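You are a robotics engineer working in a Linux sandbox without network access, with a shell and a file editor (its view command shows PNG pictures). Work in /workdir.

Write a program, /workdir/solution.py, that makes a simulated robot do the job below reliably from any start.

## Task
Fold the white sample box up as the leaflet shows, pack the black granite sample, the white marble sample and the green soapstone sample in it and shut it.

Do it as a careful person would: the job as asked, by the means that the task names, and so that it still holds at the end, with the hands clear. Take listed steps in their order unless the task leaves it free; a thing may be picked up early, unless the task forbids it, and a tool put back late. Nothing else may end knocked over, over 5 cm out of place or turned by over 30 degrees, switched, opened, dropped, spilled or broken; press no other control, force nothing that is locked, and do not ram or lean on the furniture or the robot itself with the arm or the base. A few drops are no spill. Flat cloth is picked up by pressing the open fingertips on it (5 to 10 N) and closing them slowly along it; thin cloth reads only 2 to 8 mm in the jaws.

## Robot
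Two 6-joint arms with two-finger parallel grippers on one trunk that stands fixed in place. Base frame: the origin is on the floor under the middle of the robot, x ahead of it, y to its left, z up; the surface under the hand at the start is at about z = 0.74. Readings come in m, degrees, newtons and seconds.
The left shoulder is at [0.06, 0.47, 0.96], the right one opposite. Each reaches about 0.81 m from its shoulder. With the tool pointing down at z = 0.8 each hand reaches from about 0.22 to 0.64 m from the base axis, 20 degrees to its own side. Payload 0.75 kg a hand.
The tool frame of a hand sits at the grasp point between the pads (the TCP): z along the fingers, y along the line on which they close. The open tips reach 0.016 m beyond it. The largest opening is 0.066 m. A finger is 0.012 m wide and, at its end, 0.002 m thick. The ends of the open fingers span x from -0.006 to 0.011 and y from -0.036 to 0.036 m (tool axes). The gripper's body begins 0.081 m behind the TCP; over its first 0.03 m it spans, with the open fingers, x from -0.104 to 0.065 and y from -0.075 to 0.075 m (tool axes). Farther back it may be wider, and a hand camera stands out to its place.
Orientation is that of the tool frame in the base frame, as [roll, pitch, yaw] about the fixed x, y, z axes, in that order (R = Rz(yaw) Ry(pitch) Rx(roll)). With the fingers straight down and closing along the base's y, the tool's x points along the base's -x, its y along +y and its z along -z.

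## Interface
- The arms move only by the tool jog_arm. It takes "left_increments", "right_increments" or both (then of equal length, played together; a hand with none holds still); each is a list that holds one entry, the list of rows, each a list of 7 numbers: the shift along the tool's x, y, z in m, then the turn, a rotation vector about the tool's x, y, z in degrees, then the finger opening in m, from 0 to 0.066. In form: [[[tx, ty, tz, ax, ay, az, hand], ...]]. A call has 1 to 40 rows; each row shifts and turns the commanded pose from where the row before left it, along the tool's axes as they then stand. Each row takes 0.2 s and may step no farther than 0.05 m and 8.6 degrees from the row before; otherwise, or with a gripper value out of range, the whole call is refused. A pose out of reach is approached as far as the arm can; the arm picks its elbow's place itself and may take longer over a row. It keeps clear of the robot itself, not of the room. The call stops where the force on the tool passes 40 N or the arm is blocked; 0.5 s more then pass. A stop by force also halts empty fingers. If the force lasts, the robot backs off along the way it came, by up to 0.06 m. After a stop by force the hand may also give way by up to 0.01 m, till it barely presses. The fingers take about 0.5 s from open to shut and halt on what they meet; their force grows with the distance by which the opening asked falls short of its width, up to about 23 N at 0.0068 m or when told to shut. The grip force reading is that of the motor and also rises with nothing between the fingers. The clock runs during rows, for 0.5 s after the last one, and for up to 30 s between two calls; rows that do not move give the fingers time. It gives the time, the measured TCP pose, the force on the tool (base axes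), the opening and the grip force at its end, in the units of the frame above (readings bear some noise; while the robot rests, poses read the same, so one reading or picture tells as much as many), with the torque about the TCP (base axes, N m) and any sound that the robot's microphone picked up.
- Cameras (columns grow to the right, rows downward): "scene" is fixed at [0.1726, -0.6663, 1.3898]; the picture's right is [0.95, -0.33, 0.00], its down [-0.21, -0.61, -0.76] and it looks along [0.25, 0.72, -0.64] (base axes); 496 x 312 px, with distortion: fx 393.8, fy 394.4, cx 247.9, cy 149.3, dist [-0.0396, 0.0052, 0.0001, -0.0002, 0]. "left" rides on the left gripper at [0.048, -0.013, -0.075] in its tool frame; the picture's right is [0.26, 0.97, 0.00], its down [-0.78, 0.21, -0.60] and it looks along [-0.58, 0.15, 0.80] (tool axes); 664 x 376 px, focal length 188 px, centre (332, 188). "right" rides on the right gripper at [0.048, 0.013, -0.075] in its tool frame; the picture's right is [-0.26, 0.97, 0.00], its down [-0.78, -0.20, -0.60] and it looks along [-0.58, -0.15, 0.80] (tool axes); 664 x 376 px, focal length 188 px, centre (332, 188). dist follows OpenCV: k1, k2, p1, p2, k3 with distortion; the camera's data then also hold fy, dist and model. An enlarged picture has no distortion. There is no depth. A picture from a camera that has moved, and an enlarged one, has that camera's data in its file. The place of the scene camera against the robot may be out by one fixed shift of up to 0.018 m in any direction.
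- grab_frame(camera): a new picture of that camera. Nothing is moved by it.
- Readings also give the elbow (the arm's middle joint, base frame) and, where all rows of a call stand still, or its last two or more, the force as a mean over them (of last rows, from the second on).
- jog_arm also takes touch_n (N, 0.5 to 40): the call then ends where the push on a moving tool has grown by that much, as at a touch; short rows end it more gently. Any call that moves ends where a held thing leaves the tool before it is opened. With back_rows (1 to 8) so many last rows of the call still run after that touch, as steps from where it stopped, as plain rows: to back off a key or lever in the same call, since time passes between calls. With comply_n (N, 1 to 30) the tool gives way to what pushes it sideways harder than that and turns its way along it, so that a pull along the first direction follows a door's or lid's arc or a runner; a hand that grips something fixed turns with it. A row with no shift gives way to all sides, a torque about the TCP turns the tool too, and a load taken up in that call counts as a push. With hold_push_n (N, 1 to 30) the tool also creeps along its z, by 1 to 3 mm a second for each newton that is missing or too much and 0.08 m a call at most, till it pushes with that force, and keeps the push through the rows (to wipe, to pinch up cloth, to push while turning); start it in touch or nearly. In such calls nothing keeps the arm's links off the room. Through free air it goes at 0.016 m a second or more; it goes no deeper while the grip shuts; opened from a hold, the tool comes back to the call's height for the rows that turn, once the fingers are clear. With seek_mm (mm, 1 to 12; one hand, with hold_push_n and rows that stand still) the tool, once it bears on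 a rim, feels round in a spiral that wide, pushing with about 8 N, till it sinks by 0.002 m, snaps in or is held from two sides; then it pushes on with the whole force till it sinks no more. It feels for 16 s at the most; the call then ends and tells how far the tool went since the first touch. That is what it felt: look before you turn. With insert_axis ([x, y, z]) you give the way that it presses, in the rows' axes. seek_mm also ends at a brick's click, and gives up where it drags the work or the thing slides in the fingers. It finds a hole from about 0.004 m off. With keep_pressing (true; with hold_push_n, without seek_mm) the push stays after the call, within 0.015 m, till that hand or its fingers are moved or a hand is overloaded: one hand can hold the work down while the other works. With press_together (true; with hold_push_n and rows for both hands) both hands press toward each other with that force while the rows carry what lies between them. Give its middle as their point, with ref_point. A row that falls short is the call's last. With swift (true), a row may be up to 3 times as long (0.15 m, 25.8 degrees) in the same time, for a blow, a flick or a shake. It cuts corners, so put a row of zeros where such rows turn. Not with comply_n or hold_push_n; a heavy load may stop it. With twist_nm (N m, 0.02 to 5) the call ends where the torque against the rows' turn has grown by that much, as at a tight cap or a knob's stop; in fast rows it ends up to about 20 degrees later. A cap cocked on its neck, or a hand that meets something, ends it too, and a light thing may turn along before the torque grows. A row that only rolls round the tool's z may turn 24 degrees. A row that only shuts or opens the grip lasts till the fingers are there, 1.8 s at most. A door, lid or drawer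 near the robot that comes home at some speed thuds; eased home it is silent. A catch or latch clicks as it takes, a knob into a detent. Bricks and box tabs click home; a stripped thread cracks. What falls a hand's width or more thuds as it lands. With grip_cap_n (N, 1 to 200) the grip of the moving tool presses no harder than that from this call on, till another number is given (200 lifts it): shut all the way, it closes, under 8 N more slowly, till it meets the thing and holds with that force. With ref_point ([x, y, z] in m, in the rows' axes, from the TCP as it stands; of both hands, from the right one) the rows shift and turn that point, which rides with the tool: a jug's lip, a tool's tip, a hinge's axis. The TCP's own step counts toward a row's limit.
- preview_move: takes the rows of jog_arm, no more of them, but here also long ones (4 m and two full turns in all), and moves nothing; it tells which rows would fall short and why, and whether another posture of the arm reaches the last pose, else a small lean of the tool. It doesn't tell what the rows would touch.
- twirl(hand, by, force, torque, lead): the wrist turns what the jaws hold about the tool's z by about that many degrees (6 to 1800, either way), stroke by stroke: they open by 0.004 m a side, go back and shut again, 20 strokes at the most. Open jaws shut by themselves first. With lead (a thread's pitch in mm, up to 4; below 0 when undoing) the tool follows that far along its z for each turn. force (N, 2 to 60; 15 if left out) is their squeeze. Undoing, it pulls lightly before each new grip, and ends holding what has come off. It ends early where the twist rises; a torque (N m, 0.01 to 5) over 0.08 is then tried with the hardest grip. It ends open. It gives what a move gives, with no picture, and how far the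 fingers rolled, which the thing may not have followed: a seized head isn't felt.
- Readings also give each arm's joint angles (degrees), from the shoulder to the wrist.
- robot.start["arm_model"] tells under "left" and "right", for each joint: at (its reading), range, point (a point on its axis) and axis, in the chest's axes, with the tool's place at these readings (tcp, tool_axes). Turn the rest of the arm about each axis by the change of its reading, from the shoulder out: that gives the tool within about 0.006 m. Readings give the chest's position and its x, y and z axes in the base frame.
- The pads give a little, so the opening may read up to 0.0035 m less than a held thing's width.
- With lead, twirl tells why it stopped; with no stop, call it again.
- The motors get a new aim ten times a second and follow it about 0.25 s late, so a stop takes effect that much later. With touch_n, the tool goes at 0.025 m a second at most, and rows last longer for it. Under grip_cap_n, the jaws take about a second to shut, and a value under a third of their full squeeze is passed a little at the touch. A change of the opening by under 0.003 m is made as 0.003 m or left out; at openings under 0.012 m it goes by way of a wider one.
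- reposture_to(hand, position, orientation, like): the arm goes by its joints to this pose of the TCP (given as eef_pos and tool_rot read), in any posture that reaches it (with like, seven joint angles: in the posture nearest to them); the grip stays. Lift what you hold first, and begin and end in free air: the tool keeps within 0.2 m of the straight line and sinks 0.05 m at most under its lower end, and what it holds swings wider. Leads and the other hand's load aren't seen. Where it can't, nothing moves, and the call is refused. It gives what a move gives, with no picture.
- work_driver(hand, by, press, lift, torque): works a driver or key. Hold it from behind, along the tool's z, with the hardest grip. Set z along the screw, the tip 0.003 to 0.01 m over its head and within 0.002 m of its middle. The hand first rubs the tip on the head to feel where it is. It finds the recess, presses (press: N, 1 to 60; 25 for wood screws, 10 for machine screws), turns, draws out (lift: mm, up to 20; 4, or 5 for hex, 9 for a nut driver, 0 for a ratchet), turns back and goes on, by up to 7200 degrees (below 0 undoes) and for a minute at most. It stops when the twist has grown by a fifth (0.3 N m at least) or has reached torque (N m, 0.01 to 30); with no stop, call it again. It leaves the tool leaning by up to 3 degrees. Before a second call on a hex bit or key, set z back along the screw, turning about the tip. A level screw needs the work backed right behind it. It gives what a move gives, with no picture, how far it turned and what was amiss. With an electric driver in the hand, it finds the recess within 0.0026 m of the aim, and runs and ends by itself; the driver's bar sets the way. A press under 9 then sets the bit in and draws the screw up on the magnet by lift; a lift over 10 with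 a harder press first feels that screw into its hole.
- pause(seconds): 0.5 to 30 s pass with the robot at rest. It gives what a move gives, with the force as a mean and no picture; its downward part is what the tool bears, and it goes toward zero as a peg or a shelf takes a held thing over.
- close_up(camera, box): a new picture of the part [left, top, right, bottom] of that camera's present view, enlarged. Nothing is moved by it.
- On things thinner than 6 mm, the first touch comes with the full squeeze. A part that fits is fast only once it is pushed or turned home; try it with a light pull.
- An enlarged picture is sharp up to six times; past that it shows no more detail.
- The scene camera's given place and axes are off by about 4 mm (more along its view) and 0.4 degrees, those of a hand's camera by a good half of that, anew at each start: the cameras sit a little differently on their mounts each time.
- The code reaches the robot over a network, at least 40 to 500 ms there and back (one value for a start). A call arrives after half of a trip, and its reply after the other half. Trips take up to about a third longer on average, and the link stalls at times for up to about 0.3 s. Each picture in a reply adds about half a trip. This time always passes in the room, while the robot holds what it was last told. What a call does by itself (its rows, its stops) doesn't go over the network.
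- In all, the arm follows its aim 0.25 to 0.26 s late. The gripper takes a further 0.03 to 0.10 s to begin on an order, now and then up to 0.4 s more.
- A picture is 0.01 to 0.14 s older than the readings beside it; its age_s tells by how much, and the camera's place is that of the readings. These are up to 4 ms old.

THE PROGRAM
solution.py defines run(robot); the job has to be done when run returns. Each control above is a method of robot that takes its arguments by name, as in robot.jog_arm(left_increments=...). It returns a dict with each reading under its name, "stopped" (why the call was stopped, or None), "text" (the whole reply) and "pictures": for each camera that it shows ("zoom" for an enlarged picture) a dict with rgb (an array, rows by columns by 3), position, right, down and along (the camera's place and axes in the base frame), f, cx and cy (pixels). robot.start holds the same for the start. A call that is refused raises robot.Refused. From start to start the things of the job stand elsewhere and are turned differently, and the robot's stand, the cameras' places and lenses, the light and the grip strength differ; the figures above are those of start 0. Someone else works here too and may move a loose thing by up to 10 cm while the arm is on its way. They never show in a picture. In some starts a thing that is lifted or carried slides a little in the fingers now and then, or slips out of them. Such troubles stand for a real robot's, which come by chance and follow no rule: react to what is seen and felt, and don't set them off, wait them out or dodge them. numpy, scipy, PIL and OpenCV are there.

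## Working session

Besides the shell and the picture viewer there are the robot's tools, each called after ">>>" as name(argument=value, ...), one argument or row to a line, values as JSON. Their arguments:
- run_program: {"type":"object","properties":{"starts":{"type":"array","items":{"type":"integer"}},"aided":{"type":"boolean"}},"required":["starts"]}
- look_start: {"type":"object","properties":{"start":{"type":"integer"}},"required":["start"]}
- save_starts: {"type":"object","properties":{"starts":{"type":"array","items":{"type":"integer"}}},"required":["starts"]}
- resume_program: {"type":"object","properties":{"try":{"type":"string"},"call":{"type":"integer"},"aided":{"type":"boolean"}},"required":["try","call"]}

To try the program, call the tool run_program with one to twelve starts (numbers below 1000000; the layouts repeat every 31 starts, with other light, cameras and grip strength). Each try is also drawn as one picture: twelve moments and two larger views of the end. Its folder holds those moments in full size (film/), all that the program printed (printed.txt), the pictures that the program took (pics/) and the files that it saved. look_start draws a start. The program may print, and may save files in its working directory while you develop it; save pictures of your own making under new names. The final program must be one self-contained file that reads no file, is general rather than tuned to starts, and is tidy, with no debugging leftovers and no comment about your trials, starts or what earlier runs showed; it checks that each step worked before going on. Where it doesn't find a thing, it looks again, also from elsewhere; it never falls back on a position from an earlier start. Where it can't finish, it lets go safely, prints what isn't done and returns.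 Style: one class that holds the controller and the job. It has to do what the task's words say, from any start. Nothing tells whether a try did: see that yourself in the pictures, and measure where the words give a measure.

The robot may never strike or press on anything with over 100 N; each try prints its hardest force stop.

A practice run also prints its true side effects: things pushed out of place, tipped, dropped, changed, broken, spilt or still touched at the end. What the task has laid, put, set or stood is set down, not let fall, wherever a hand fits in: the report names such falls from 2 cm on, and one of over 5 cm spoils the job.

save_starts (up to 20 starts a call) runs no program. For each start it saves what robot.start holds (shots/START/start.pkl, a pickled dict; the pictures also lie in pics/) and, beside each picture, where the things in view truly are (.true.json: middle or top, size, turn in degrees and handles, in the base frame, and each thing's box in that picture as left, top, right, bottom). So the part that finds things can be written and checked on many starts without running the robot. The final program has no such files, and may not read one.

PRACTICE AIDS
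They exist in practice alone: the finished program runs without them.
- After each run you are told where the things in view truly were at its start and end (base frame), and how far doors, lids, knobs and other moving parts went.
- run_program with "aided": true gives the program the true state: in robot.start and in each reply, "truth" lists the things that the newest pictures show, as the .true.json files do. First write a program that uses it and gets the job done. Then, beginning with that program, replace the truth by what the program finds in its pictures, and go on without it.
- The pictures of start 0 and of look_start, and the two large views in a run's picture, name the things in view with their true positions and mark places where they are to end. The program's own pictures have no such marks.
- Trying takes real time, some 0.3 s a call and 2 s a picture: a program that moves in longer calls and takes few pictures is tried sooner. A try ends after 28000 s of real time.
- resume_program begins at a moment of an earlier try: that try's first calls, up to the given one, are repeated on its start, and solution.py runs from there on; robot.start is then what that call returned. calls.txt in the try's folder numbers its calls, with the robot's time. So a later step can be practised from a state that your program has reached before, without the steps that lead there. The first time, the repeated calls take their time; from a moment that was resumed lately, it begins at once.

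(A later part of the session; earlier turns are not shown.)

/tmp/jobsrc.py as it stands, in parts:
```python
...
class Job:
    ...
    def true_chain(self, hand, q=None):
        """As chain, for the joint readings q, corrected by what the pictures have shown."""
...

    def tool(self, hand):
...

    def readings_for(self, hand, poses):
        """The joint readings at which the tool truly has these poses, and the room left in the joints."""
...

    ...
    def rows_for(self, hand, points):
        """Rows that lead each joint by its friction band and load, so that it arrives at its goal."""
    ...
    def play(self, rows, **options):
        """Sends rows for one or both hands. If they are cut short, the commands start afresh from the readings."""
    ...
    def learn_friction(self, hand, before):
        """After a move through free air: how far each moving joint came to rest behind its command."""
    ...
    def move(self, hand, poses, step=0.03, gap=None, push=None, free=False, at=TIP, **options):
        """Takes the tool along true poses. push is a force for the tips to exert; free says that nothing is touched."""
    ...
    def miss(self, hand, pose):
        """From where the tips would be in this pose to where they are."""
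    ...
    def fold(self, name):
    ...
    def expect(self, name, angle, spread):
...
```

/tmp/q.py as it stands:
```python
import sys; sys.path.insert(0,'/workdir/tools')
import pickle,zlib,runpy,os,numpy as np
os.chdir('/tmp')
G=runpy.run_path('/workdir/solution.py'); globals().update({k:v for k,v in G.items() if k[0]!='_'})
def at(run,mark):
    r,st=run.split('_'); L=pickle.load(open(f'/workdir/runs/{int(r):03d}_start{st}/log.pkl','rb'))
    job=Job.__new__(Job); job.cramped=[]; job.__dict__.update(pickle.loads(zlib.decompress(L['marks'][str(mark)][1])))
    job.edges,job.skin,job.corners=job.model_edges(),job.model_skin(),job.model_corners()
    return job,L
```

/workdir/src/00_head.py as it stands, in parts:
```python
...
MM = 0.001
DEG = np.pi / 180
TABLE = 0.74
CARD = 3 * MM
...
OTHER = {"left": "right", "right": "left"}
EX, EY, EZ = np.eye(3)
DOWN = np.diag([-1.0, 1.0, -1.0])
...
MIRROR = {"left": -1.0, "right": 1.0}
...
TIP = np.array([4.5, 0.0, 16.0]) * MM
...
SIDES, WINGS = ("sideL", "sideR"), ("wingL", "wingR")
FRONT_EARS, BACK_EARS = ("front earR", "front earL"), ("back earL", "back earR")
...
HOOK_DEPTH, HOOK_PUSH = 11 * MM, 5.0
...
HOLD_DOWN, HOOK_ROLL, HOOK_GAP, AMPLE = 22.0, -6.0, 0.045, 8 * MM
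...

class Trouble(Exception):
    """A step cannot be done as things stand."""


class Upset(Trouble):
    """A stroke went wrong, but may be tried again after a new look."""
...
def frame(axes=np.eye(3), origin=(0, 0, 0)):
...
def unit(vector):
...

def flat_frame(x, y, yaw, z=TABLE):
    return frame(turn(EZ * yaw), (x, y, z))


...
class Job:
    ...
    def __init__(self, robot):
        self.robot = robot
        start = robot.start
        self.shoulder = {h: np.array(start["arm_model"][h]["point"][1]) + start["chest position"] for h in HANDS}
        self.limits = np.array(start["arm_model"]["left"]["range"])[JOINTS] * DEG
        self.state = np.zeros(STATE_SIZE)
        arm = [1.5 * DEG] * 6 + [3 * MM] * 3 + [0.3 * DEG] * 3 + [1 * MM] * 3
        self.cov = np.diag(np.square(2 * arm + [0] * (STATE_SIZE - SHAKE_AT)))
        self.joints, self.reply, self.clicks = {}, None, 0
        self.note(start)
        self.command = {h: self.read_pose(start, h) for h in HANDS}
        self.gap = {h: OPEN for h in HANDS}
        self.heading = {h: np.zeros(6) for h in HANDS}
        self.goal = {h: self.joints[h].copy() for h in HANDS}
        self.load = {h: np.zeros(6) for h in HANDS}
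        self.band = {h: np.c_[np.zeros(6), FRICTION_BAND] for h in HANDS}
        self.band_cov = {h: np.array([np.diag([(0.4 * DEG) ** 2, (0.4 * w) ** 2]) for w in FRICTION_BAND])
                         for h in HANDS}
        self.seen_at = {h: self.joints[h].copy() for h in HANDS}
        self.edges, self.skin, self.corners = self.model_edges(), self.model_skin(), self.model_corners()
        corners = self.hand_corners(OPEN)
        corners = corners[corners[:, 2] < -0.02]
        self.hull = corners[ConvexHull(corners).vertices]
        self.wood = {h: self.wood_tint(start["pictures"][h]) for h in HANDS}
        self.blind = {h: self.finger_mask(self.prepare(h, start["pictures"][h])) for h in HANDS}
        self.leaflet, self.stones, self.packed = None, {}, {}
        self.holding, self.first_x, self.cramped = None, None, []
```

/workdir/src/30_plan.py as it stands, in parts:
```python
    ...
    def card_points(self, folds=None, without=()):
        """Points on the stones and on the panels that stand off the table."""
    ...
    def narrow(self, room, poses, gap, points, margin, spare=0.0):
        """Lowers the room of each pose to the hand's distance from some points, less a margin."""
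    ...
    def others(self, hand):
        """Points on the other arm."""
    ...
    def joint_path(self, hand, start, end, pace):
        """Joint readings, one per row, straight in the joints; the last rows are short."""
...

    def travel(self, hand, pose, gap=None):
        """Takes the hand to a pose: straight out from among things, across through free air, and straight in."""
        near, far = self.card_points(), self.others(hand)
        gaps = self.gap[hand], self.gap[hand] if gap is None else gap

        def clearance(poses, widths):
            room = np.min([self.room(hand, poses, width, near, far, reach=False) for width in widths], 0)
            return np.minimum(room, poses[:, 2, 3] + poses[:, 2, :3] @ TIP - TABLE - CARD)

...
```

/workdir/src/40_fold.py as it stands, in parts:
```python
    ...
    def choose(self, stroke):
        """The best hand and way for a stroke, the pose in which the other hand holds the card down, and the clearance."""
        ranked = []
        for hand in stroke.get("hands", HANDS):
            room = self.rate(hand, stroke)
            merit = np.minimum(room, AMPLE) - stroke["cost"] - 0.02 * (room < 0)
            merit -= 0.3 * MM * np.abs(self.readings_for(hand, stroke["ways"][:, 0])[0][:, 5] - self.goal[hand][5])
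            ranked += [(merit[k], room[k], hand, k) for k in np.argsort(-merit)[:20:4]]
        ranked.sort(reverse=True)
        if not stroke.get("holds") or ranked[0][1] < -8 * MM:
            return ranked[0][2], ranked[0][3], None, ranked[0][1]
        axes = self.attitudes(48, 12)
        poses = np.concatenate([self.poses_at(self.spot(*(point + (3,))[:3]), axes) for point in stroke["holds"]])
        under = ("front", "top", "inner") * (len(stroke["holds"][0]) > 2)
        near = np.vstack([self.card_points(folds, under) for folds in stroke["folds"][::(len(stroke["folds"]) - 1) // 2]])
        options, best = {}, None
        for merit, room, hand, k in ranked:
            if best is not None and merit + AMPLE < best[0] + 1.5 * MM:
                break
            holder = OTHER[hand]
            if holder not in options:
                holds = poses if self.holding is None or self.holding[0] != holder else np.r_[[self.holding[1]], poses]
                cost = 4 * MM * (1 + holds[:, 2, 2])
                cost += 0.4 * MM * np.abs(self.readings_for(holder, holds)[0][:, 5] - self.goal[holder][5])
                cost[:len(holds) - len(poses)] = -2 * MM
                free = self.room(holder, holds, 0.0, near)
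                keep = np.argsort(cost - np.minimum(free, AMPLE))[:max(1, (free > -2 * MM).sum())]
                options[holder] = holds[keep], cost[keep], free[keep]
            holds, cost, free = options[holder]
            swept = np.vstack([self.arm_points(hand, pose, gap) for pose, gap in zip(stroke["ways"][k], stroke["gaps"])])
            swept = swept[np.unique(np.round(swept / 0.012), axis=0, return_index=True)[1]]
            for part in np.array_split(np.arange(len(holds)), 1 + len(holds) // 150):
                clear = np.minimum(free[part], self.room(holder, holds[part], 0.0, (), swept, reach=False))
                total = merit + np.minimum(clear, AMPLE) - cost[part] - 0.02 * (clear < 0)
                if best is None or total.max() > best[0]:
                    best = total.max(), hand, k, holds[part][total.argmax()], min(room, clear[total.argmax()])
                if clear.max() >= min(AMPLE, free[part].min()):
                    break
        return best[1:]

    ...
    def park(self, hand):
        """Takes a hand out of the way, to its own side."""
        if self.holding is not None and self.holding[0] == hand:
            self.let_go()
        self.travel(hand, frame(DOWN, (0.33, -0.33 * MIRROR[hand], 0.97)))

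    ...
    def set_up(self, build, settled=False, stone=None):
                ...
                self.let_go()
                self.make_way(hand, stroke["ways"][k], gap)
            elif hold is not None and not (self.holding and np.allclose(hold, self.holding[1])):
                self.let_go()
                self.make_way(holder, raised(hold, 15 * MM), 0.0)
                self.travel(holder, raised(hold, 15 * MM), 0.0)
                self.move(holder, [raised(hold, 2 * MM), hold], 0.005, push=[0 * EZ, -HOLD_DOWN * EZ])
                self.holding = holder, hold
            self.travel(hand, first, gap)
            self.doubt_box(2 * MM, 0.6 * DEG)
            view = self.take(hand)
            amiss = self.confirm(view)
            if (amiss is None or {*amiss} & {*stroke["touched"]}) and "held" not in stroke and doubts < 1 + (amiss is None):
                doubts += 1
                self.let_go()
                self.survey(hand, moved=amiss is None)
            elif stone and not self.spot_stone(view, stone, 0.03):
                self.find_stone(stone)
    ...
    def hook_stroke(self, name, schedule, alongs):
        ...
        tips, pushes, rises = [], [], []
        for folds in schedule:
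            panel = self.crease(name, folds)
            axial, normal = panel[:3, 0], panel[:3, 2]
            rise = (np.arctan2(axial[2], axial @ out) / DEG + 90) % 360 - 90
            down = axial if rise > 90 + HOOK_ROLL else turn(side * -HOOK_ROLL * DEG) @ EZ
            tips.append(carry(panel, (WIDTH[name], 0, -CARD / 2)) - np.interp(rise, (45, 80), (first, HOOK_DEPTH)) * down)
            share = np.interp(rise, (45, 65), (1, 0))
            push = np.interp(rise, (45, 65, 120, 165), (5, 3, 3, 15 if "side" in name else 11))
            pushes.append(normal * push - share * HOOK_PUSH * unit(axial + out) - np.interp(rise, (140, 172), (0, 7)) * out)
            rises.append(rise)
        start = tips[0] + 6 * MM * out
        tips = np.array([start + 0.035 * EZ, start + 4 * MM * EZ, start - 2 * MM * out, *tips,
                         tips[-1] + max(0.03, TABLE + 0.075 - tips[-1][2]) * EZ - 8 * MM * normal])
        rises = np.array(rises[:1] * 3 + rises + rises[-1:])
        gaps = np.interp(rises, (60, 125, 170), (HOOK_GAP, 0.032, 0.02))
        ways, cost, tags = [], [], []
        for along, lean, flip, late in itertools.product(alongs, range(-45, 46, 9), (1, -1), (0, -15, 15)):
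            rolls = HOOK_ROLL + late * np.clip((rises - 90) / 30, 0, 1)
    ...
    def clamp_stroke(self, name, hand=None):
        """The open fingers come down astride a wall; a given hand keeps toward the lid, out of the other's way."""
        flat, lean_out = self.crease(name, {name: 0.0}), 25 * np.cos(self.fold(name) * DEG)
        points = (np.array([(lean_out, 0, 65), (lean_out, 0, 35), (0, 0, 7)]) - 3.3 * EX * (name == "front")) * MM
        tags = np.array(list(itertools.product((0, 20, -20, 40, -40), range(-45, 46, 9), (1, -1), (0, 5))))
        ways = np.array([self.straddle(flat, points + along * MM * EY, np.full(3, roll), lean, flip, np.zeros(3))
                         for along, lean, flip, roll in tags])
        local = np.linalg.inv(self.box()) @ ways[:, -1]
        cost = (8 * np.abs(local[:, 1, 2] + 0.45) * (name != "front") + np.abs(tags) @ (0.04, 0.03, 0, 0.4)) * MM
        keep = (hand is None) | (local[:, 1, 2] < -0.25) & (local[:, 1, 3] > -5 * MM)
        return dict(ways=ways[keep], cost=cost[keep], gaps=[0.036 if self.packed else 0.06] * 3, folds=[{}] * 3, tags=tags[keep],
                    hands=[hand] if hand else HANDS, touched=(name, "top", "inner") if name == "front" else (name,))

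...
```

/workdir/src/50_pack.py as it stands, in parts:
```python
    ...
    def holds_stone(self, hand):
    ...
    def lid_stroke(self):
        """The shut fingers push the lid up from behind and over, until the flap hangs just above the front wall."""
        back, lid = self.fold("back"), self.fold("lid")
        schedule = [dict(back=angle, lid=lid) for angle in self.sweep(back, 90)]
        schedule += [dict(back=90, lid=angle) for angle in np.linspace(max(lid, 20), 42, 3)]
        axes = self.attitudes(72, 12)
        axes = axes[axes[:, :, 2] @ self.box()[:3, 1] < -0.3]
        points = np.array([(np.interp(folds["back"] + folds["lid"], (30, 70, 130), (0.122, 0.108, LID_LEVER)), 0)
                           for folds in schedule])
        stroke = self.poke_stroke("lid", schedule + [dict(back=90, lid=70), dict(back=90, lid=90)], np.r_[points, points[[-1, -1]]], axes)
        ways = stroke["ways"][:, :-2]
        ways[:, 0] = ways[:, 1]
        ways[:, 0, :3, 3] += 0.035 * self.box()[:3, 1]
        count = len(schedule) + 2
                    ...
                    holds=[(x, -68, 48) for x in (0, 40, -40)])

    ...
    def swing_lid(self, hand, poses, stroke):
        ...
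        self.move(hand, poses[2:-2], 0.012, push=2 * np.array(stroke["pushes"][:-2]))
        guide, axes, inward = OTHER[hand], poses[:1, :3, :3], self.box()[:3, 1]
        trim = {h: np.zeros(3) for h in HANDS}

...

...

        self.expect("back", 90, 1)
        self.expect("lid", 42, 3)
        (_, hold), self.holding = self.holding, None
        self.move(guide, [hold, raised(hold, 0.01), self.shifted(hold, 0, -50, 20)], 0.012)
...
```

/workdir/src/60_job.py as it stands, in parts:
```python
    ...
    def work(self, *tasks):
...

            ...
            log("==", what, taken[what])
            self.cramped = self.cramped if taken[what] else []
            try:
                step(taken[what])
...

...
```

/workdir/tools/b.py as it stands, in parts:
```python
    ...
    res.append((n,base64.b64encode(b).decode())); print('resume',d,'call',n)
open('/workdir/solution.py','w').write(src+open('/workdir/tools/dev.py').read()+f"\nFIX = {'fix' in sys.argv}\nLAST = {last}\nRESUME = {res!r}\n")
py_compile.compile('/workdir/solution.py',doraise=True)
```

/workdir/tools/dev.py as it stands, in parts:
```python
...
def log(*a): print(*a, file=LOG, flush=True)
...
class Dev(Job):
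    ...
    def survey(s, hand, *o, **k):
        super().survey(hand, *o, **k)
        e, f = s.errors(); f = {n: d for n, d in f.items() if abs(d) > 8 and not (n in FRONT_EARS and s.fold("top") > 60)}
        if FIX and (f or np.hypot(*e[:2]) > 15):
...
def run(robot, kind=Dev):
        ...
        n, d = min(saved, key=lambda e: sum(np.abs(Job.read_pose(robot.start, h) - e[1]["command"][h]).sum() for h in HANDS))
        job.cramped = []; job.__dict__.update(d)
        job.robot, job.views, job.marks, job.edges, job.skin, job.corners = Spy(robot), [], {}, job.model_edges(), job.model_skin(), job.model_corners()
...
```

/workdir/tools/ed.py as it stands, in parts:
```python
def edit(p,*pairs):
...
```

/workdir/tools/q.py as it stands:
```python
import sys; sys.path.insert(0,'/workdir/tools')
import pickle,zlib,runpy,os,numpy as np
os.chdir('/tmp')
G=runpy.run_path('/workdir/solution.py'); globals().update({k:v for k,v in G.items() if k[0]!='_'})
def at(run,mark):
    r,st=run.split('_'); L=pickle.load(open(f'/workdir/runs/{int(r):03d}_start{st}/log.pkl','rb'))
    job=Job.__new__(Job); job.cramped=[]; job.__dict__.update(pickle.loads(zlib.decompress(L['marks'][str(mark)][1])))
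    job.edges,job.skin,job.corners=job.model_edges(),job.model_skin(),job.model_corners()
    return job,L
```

```bash
cd /workdir && cat > /tmp/e3.py <<'EOF'
import sys; sys.path.insert(0,'/workdir/tools')
from ed import edit
edit('src/00_head.py',
 ('        self.holding, self.first_x, self.cramped = None, None, []\n','        self.holding, self.first_x, self.cramped = None, None, []\n        self.dice, self.whim = np.random.default_rng(0), 0.0\n'))
edit('src/30_plan.py',
 (('    def travel(self',None), '''    def route(self, hand, pose, gaps):
        """The joint readings by which a hand goes to a pose: straight out from among things, across, and straight in.

        gaps are its openings on the way out and on the way in. Also returns the poses on the way across.
        """
        near, far = self.card_points(), self.others(hand)

        def clearance(poses, widths):
            room = np.min([self.room(hand, poses, width, near, far, reach=False) for width in widths], 0)
            return np.minimum(room, poses[:, 2, 3] + poses[:, 2, :3] @ TIP - TABLE - CARD)

        def outlets(start, width):
            found = []
            for size, up in [(0, 1)] + list(itertools.product((0.03, 0.06, 0.1, 0.16), (1, 0.5, 0))):
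                away = size * unit(up * EZ - (1 - up) * start[:3, 2])
                leg = np.array([frame(origin=share * away) @ start for share in np.linspace(0, 1, 2 + int(size / 0.012))])
                q, slack = self.readings_for(hand, leg)
                if slack.min() > 0 and np.abs(np.diff(q, axis=0)).max() < 40 * DEG or size == 0:
                    room = clearance(leg, [width])
                    found.append((size + 0.01 * (1 - up) + 30 * max(0, min(room[0], 4 * MM) - room.min() - 1 * MM), q[-1]))
            return found

        def crossing(length, *stops):
            path = [q for a, b in zip(stops, stops[1:]) for q in self.joint_path(hand, a, b, 0.02)]
            poses = np.array([self.true_chain(hand, q)[0] for q in [stops[0]] + path])
            room = clearance(poses, set(gaps)).min()
            return Route(length + 15 * max(0, 0.02 - room), length, room, stops, poses)

        best, ends = None, itertools.product(outlets(self.tool(hand), gaps[0]), outlets(pose, gaps[1]))
        for (out, first), (back, second) in sorted(ends, key=lambda pair: pair[0][0] + pair[1][0]):
            if best is None or out + back < best.cost:
                best = min(filter(None, (best, crossing(out + back, first, second))), key=lambda route: route.cost)
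        if best.room < 0:
            (first, second), worst = best.stops, best.poses[clearance(best.poses, set(gaps)).argmin()]
            shifts = [size * unit(way) for size in (0.05, 0.1) for way in itertools.product((-1, 0, 1), (-1, 0, 1), (0, 1))]
            vias, slack = self.readings_for(hand, np.array([frame(origin=shift) @ worst for shift in shifts]))
            best = min([best] + [crossing(best.length + 0.05, first, via, second) for via in vias[slack > 0]],
                       key=lambda route: route.cost)
        return [self.goal[hand], *best.stops, self.readings_for(hand, pose)[0]], best.poses

    def travel(self, hand, pose, gap=None, insist=True):
        """Takes the hand to a pose through free air. insist lets it send the other hand away if that bars the way."""
        if self.readings_for(hand, pose)[1] < 0:
            raise Upset(f"the {hand} hand cannot reach where it is needed")
        gaps = self.gap[hand], self.gap[hand] if gap is None else gap
        stops, across = self.route(hand, pose, gaps)
        room = np.ones(len(across))
        self.narrow(room, across, max(gaps), self.others(hand), 6 * MM)
        if insist and room.min() < 0 and not self.holds_stone(OTHER[hand]):
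            log("   barred", room.min())
            self.park(OTHER[hand])
            stops, _ = self.route(hand, pose, gaps)
        before, points = self.joints[hand], []
        for leg, (a, b) in enumerate(zip(stops, stops[1:])):
            if np.abs(b - (before if leg == 0 else a)).max() > 1e-4 or leg == 1:
                path = self.joint_path(hand, a, b, 0.04 if 0 < leg < len(stops) - 2 else 0.02)
                points += [(q, np.zeros(6), gaps[leg > 0]) for q in path]
        try:
            self.play({hand: self.rows_for(hand, points)})
        except Upset:
            passed = np.argmin([np.abs(point[0] - self.joints[hand]).sum() for point in points])
            self.play({hand: self.rows_for(hand, points[max(passed - 3, 0):passed + 1][::-1])})
            raise
        self.learn_friction(hand, before)
'''))
edit('src/00_head.py',('\n\nclass Trouble(','\nRoute = collections.namedtuple("Route", "cost length room stops poses")\n\n\nclass Trouble('))
edit('src/40_fold.py',
 ('self.travel(hand, frame(DOWN, (0.33, -0.33 * MIRROR[hand], 0.97)))','self.travel(hand, frame(DOWN, (0.33, -0.33 * MIRROR[hand], 0.97)), insist=False)'),
 ('''            self.travel(hand, first, gap)
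''','''            self.travel(hand, first, gap, "held" not in stroke)
            if hold is not None and self.holding is None:
                continue
'''),
 ('''            merit = np.minimum(room, AMPLE) - stroke["cost"] - 0.02 * (room < 0)
''','''            merit = np.minimum(room, AMPLE) - stroke["cost"] - 0.02 * (room < 0) - self.whim * self.dice.random(len(room))
'''),
 ('''        near = np.vstack([self.card_points(folds, under) for folds in stroke["folds"][::(len(stroke["folds"]) - 1) // 2]])
''','''        near = thinned(np.vstack([self.card_points(folds, under) for folds in stroke["folds"]]), 5 * MM)
'''),
 ('''                cost = 4 * MM * (1 + holds[:, 2, 2])
''','''                cost = 4 * MM * (1 + holds[:, 2, 2]) + self.whim * self.dice.random(len(holds))
'''),
 ('''            swept = swept[np.unique(np.round(swept / 0.012), axis=0, return_index=True)[1]]
''','''            swept = thinned(swept, 12 * MM)
'''),
 ('range(-45, 46, 9), (1, -1), (0, 5))))','range(-45, 46, 9), (1, -1), (-1,) if hand else (0, 5))))'),
 ('''            push = np.interp(rise, (45, 65, 120, 165), (5, 3, 3, 15 if "side" in name else 11))
            pushes.append(normal * push - share * HOOK_PUSH * unit(axial + out) - np.interp(rise, (140, 172), (0, 7)) * out)
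''','''            push = np.interp(rise, (45, 65, 120, 165), (5, 3, 3, 15) if name in SIDES else (5, 3, 2, 11))
            inward = np.interp(rise, (140, 172), (0, 7 if name in SIDES else 0))
            pushes.append(normal * push - share * HOOK_PUSH * unit(axial + out) - inward * out)
'''))
edit('src/00_head.py',('def flat_frame(','''def thinned(points, size):
    """One of the points in each cell of a grid."""
    return points[np.unique(np.round(points / size), axis=0, return_index=True)[1]]


def flat_frame('''))
edit('src/50_pack.py',
 ('for angle in np.linspace(max(lid, 20), 42, 3)]','for angle in np.linspace(lid, max(lid, 42), 6)[1:]]'),
 ('''        guide, axes, inward = OTHER''','''        if np.linalg.norm(self.miss(hand, poses[-3])) > 25 * MM:
            self.move(hand, poses[-4:-8:-1], 0.012)
            raise Upset("the lid does not give")
        guide, axes, inward = OTHER'''),
 ('''        self.expect("lid", 42, 3)
''','''        self.expect("lid", stroke["folds"][-1]["lid"], 3)
'''))
edit('src/60_job.py',
 ('''            self.cramped = self.cramped if taken[what] else []
''','''            self.cramped, self.whim = self.cramped if taken[what] else [], 2 * MM * min(taken[what], 2)
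'''))
edit('tools/dev.py',('job.cramped = []; ','job.cramped, job.dice, job.whim = [], np.random.default_rng(0), 0.; '),
 ('and not (n in FRONT_EARS and s.fold("top") > 60)}','and not (n in FRONT_EARS and s.fold("top") > 30) and not (n in ("top", "inner") and abs(f.get("top", 0) + f.get("inner", 0)) < 8)}'))
edit('tools/q.py',('job.cramped=[];','job.cramped,job.dice,job.whim=[],np.random.default_rng(0),0.;'))
EOF
python3 /tmp/e3.py && python3 tools/b.py fix && (python3 tools/fake.py 1 > /tmp/d2.txt 2>&1 & python3 tools/fake.py 12 > /tmp/d4.txt 2>&1; wait; tail -qn 4 /tmp/d2.txt /tmp/d4.txt); grep -c barred /tmp/f1/log.txt /tmp/f12/log.txt
```

```text
The box is folded, packed and shut.
1 cpu 133 t 899 moves 6 drags 0 tight [0.3, -9.6, 1.4, -6.0]
The box is folded, packed and shut.
12 cpu 123 t 907 moves 4 drags 0 tight [1.1, 1.1]
/tmp/f1/log.txt:0
/tmp/f12/log.txt:0
```

```bash
cd /workdir && wc -l src/*.py solution.py && ls runs | tail -8 && cat tools/dev.py | head -80
```

```text
   212 src/00_head.py
   184 src/10_arm.py
   283 src/20_see.py
   197 src/25_find.py
   192 src/30_plan.py
   187 src/35_look.py
   595 src/40_fold.py
   214 src/50_pack.py
   134 src/60_job.py
  2329 solution.py
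  4527 total
050_start9
051_start4
052_start1
052_start12
052_start20
052_start3
052_start31
052_start7


import pickle
np.set_printoptions(precision=1, suppress=True, linewidth=200)
SHORT = {"front": "front wall", "top": "wall top", "inner": "inner wall", "back": "back wall", "lid": "lid", "flap": "lid flap"}
for _e, _w in (("R", "right"), ("L", "left")):
    SHORT.update({"side" + _e: _w + " side", "front ear" + _e: _w + " front ear", "back ear" + _e: _w + " back ear", "wing" + _e: _w + " lid wing"})


LOG = open("log.txt", "w")
def log(*a): print(*a, file=LOG, flush=True)


class Spy:
    def __init__(s, robot):
        s.r, s.start, s.Refused, s.n, s.truth, s.job, s.last = robot, robot.start, robot.Refused, 0, {}, None, {}
        s.rec = []; s.keep(robot.start)
    def keep(s, r):
        s.fresh = set()
        for t in r.get("truth") or []:
            s.truth[t["name"]] = t; s.fresh.add(t["name"])
        if "t" in r: s.t = r["t"]
    def __getattr__(s, name):
        def call(**k):
            r = getattr(s.r, name)(**k); s.n += 1; s.keep(r)
            import sys
            f, who = sys._getframe(1), []
            while f and len(who) < 2:
                if f.f_code.co_name not in ("play", "move_both", "move", "sweep_through", "take", "run", "<module>", "<dictcomp>", "<listcomp>"): who.append((f.f_code.co_name, f.f_lineno))
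                f = f.f_back
            o = f"{s.n} t{s.t:.0f} " + (f"{who[1][0]}:{who[1][1]} {who[0][0]}" if len(who) > 1 else "")
            j = s.job
            for h in HANDS:
                if h + "_increments" in k and j is not None:
                    back = np.linalg.inv(j.box()); q = j.solve(h, j.read_pose(r, h))[0]
                    tip = carry(back @ j.true_chain(h, q)[0], TIP); want = carry(back @ j.true_chain(h, j.goal[h])[0], TIP)
                    s.rec.append(dict(n=s.n, h=h, q=q, cmd=j.solve(h, j.command[h])[0], goal=j.goal[h].copy(), load=j.load[h].copy(), head=j.heading[h].copy(), band=j.band[h].copy(), F=r[h + "_wrist_force"], M=r[h + "_moment"], stopped=r["stopped"], gap=r[h + "_finger_gap"], grip=r[h + "_grip_force"]))
                    fm = lambda v: ",".join("%.0f" % x for x in v)
                    o += f" {h[0].upper()} tip {fm(tip / MM)} miss {fm((tip - want) / MM)} F {fm(back[:3, :3] @ r[h + '_wrist_force'])} g{r[h + '_finger_gap'] / MM:.1f}"
            if "camera" in k: o += " " + k["camera"]
            now = {n: s.truth["white sample box " + w]["now"] for n, w in SHORT.items() if "white sample box " + w in s.fresh}
            o += "".join(f" {n}={v:.1f}" for n, v in now.items() if abs(v - s.last.get(n, 0)) > .8)
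            s.last.update({n: v for n, v in now.items() if abs(v - s.last.get(n, 0)) > .8})
            b = s.truth.get("white sample box")
            if b and (b["centre"][:2], b["yaw"], b["tilt"]) != s.last.get("box"):
                s.last["box"] = (b["centre"][:2], b["yaw"], b["tilt"]); o += f" box {b['centre'][0] * 1e3:.0f},{b['centre'][1] * 1e3:.0f},{b['yaw'] % 360:.0f}" + (f" tilt{b['tilt']}" if b["tilt"] else "")
            extra = [l for l in r["text"].split("\n") if l and l != "taken" and not l.startswith(("left_", "right_", "chest", "t:", "stops so far", "left joints", "right joints"))]
            log(o, ("!! " + " | ".join(extra)[:200]) if extra else "")
            return r
        return call


class Dev(Job):
    SKIP = ("robot", "views", "reply", "marks", "edges", "skin", "corners", "blind")
    def __init__(s, robot):
        s.views, s.marks, s.stage = [], {}, 0
        super().__init__(Spy(robot)); s.robot.job = s
    def true_folds(s):
        return {n: s.robot.truth["white sample box " + w]["now"] for n, w in SHORT.items() if "white sample box " + w in s.robot.fresh}
    def true_box(s):
        b = s.robot.truth.get("white sample box")
        return b and (b["centre"], b["yaw"], b["tilt"])
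    def take(s, hand):
        p = s.robot.grab_frame(camera=hand)["pictures"][hand]
        import cv2
        s.views.append(dict(n=s.robot.n, view=dict({k: v for k, v in p.items() if k != "rgb"}, hand=hand, png=cv2.imencode(".png", p["rgb"])[1]), state=s.state.copy(), cov=s.cov.astype("f4"), truth=s.true_folds(), box=s.true_box(), joints=dict(s.joints), gaps={h: s.opening(h) for h in HANDS}, clicks=s.clicks, stones=dict(s.stones), leaflet=s.leaflet, tstones={n: s.robot.truth.get(w) for n, w in STONES.items()}))
        return s.prepare(hand, p)
    def errors(s):
        t = s.true_box()
        if not t: return np.zeros(3), {}
        e = np.r_[(s.state[BOX_AT:BOX_AT + 2] - t[0][:2]) / MM, (s.state[BOX_AT + 2] / DEG - t[1] + 180) % 360 - 180]
        return e, {n: round(s.fold(n) - a) for n, a in s.true_folds().items() if abs(s.fold(n) - a) > 2.5}
    def observe(s, v, *a):
        a, b = super().observe(v, *a)
        log("   seen %d/%d" % ((a & b).sum(), a.sum()), "v%d" % (len(s.views) - 1), *s.errors())
        return a, b
    def fit_box(s, view, outcomes=({},), *a, **k):
        s.views[-1].setdefault("fit", (s.state.copy(), s.cov.astype("f4"), outcomes, a))
        return super().fit_box(view, outcomes, *a, **k)
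    def spot_stone(s, view, name, within=None):
```

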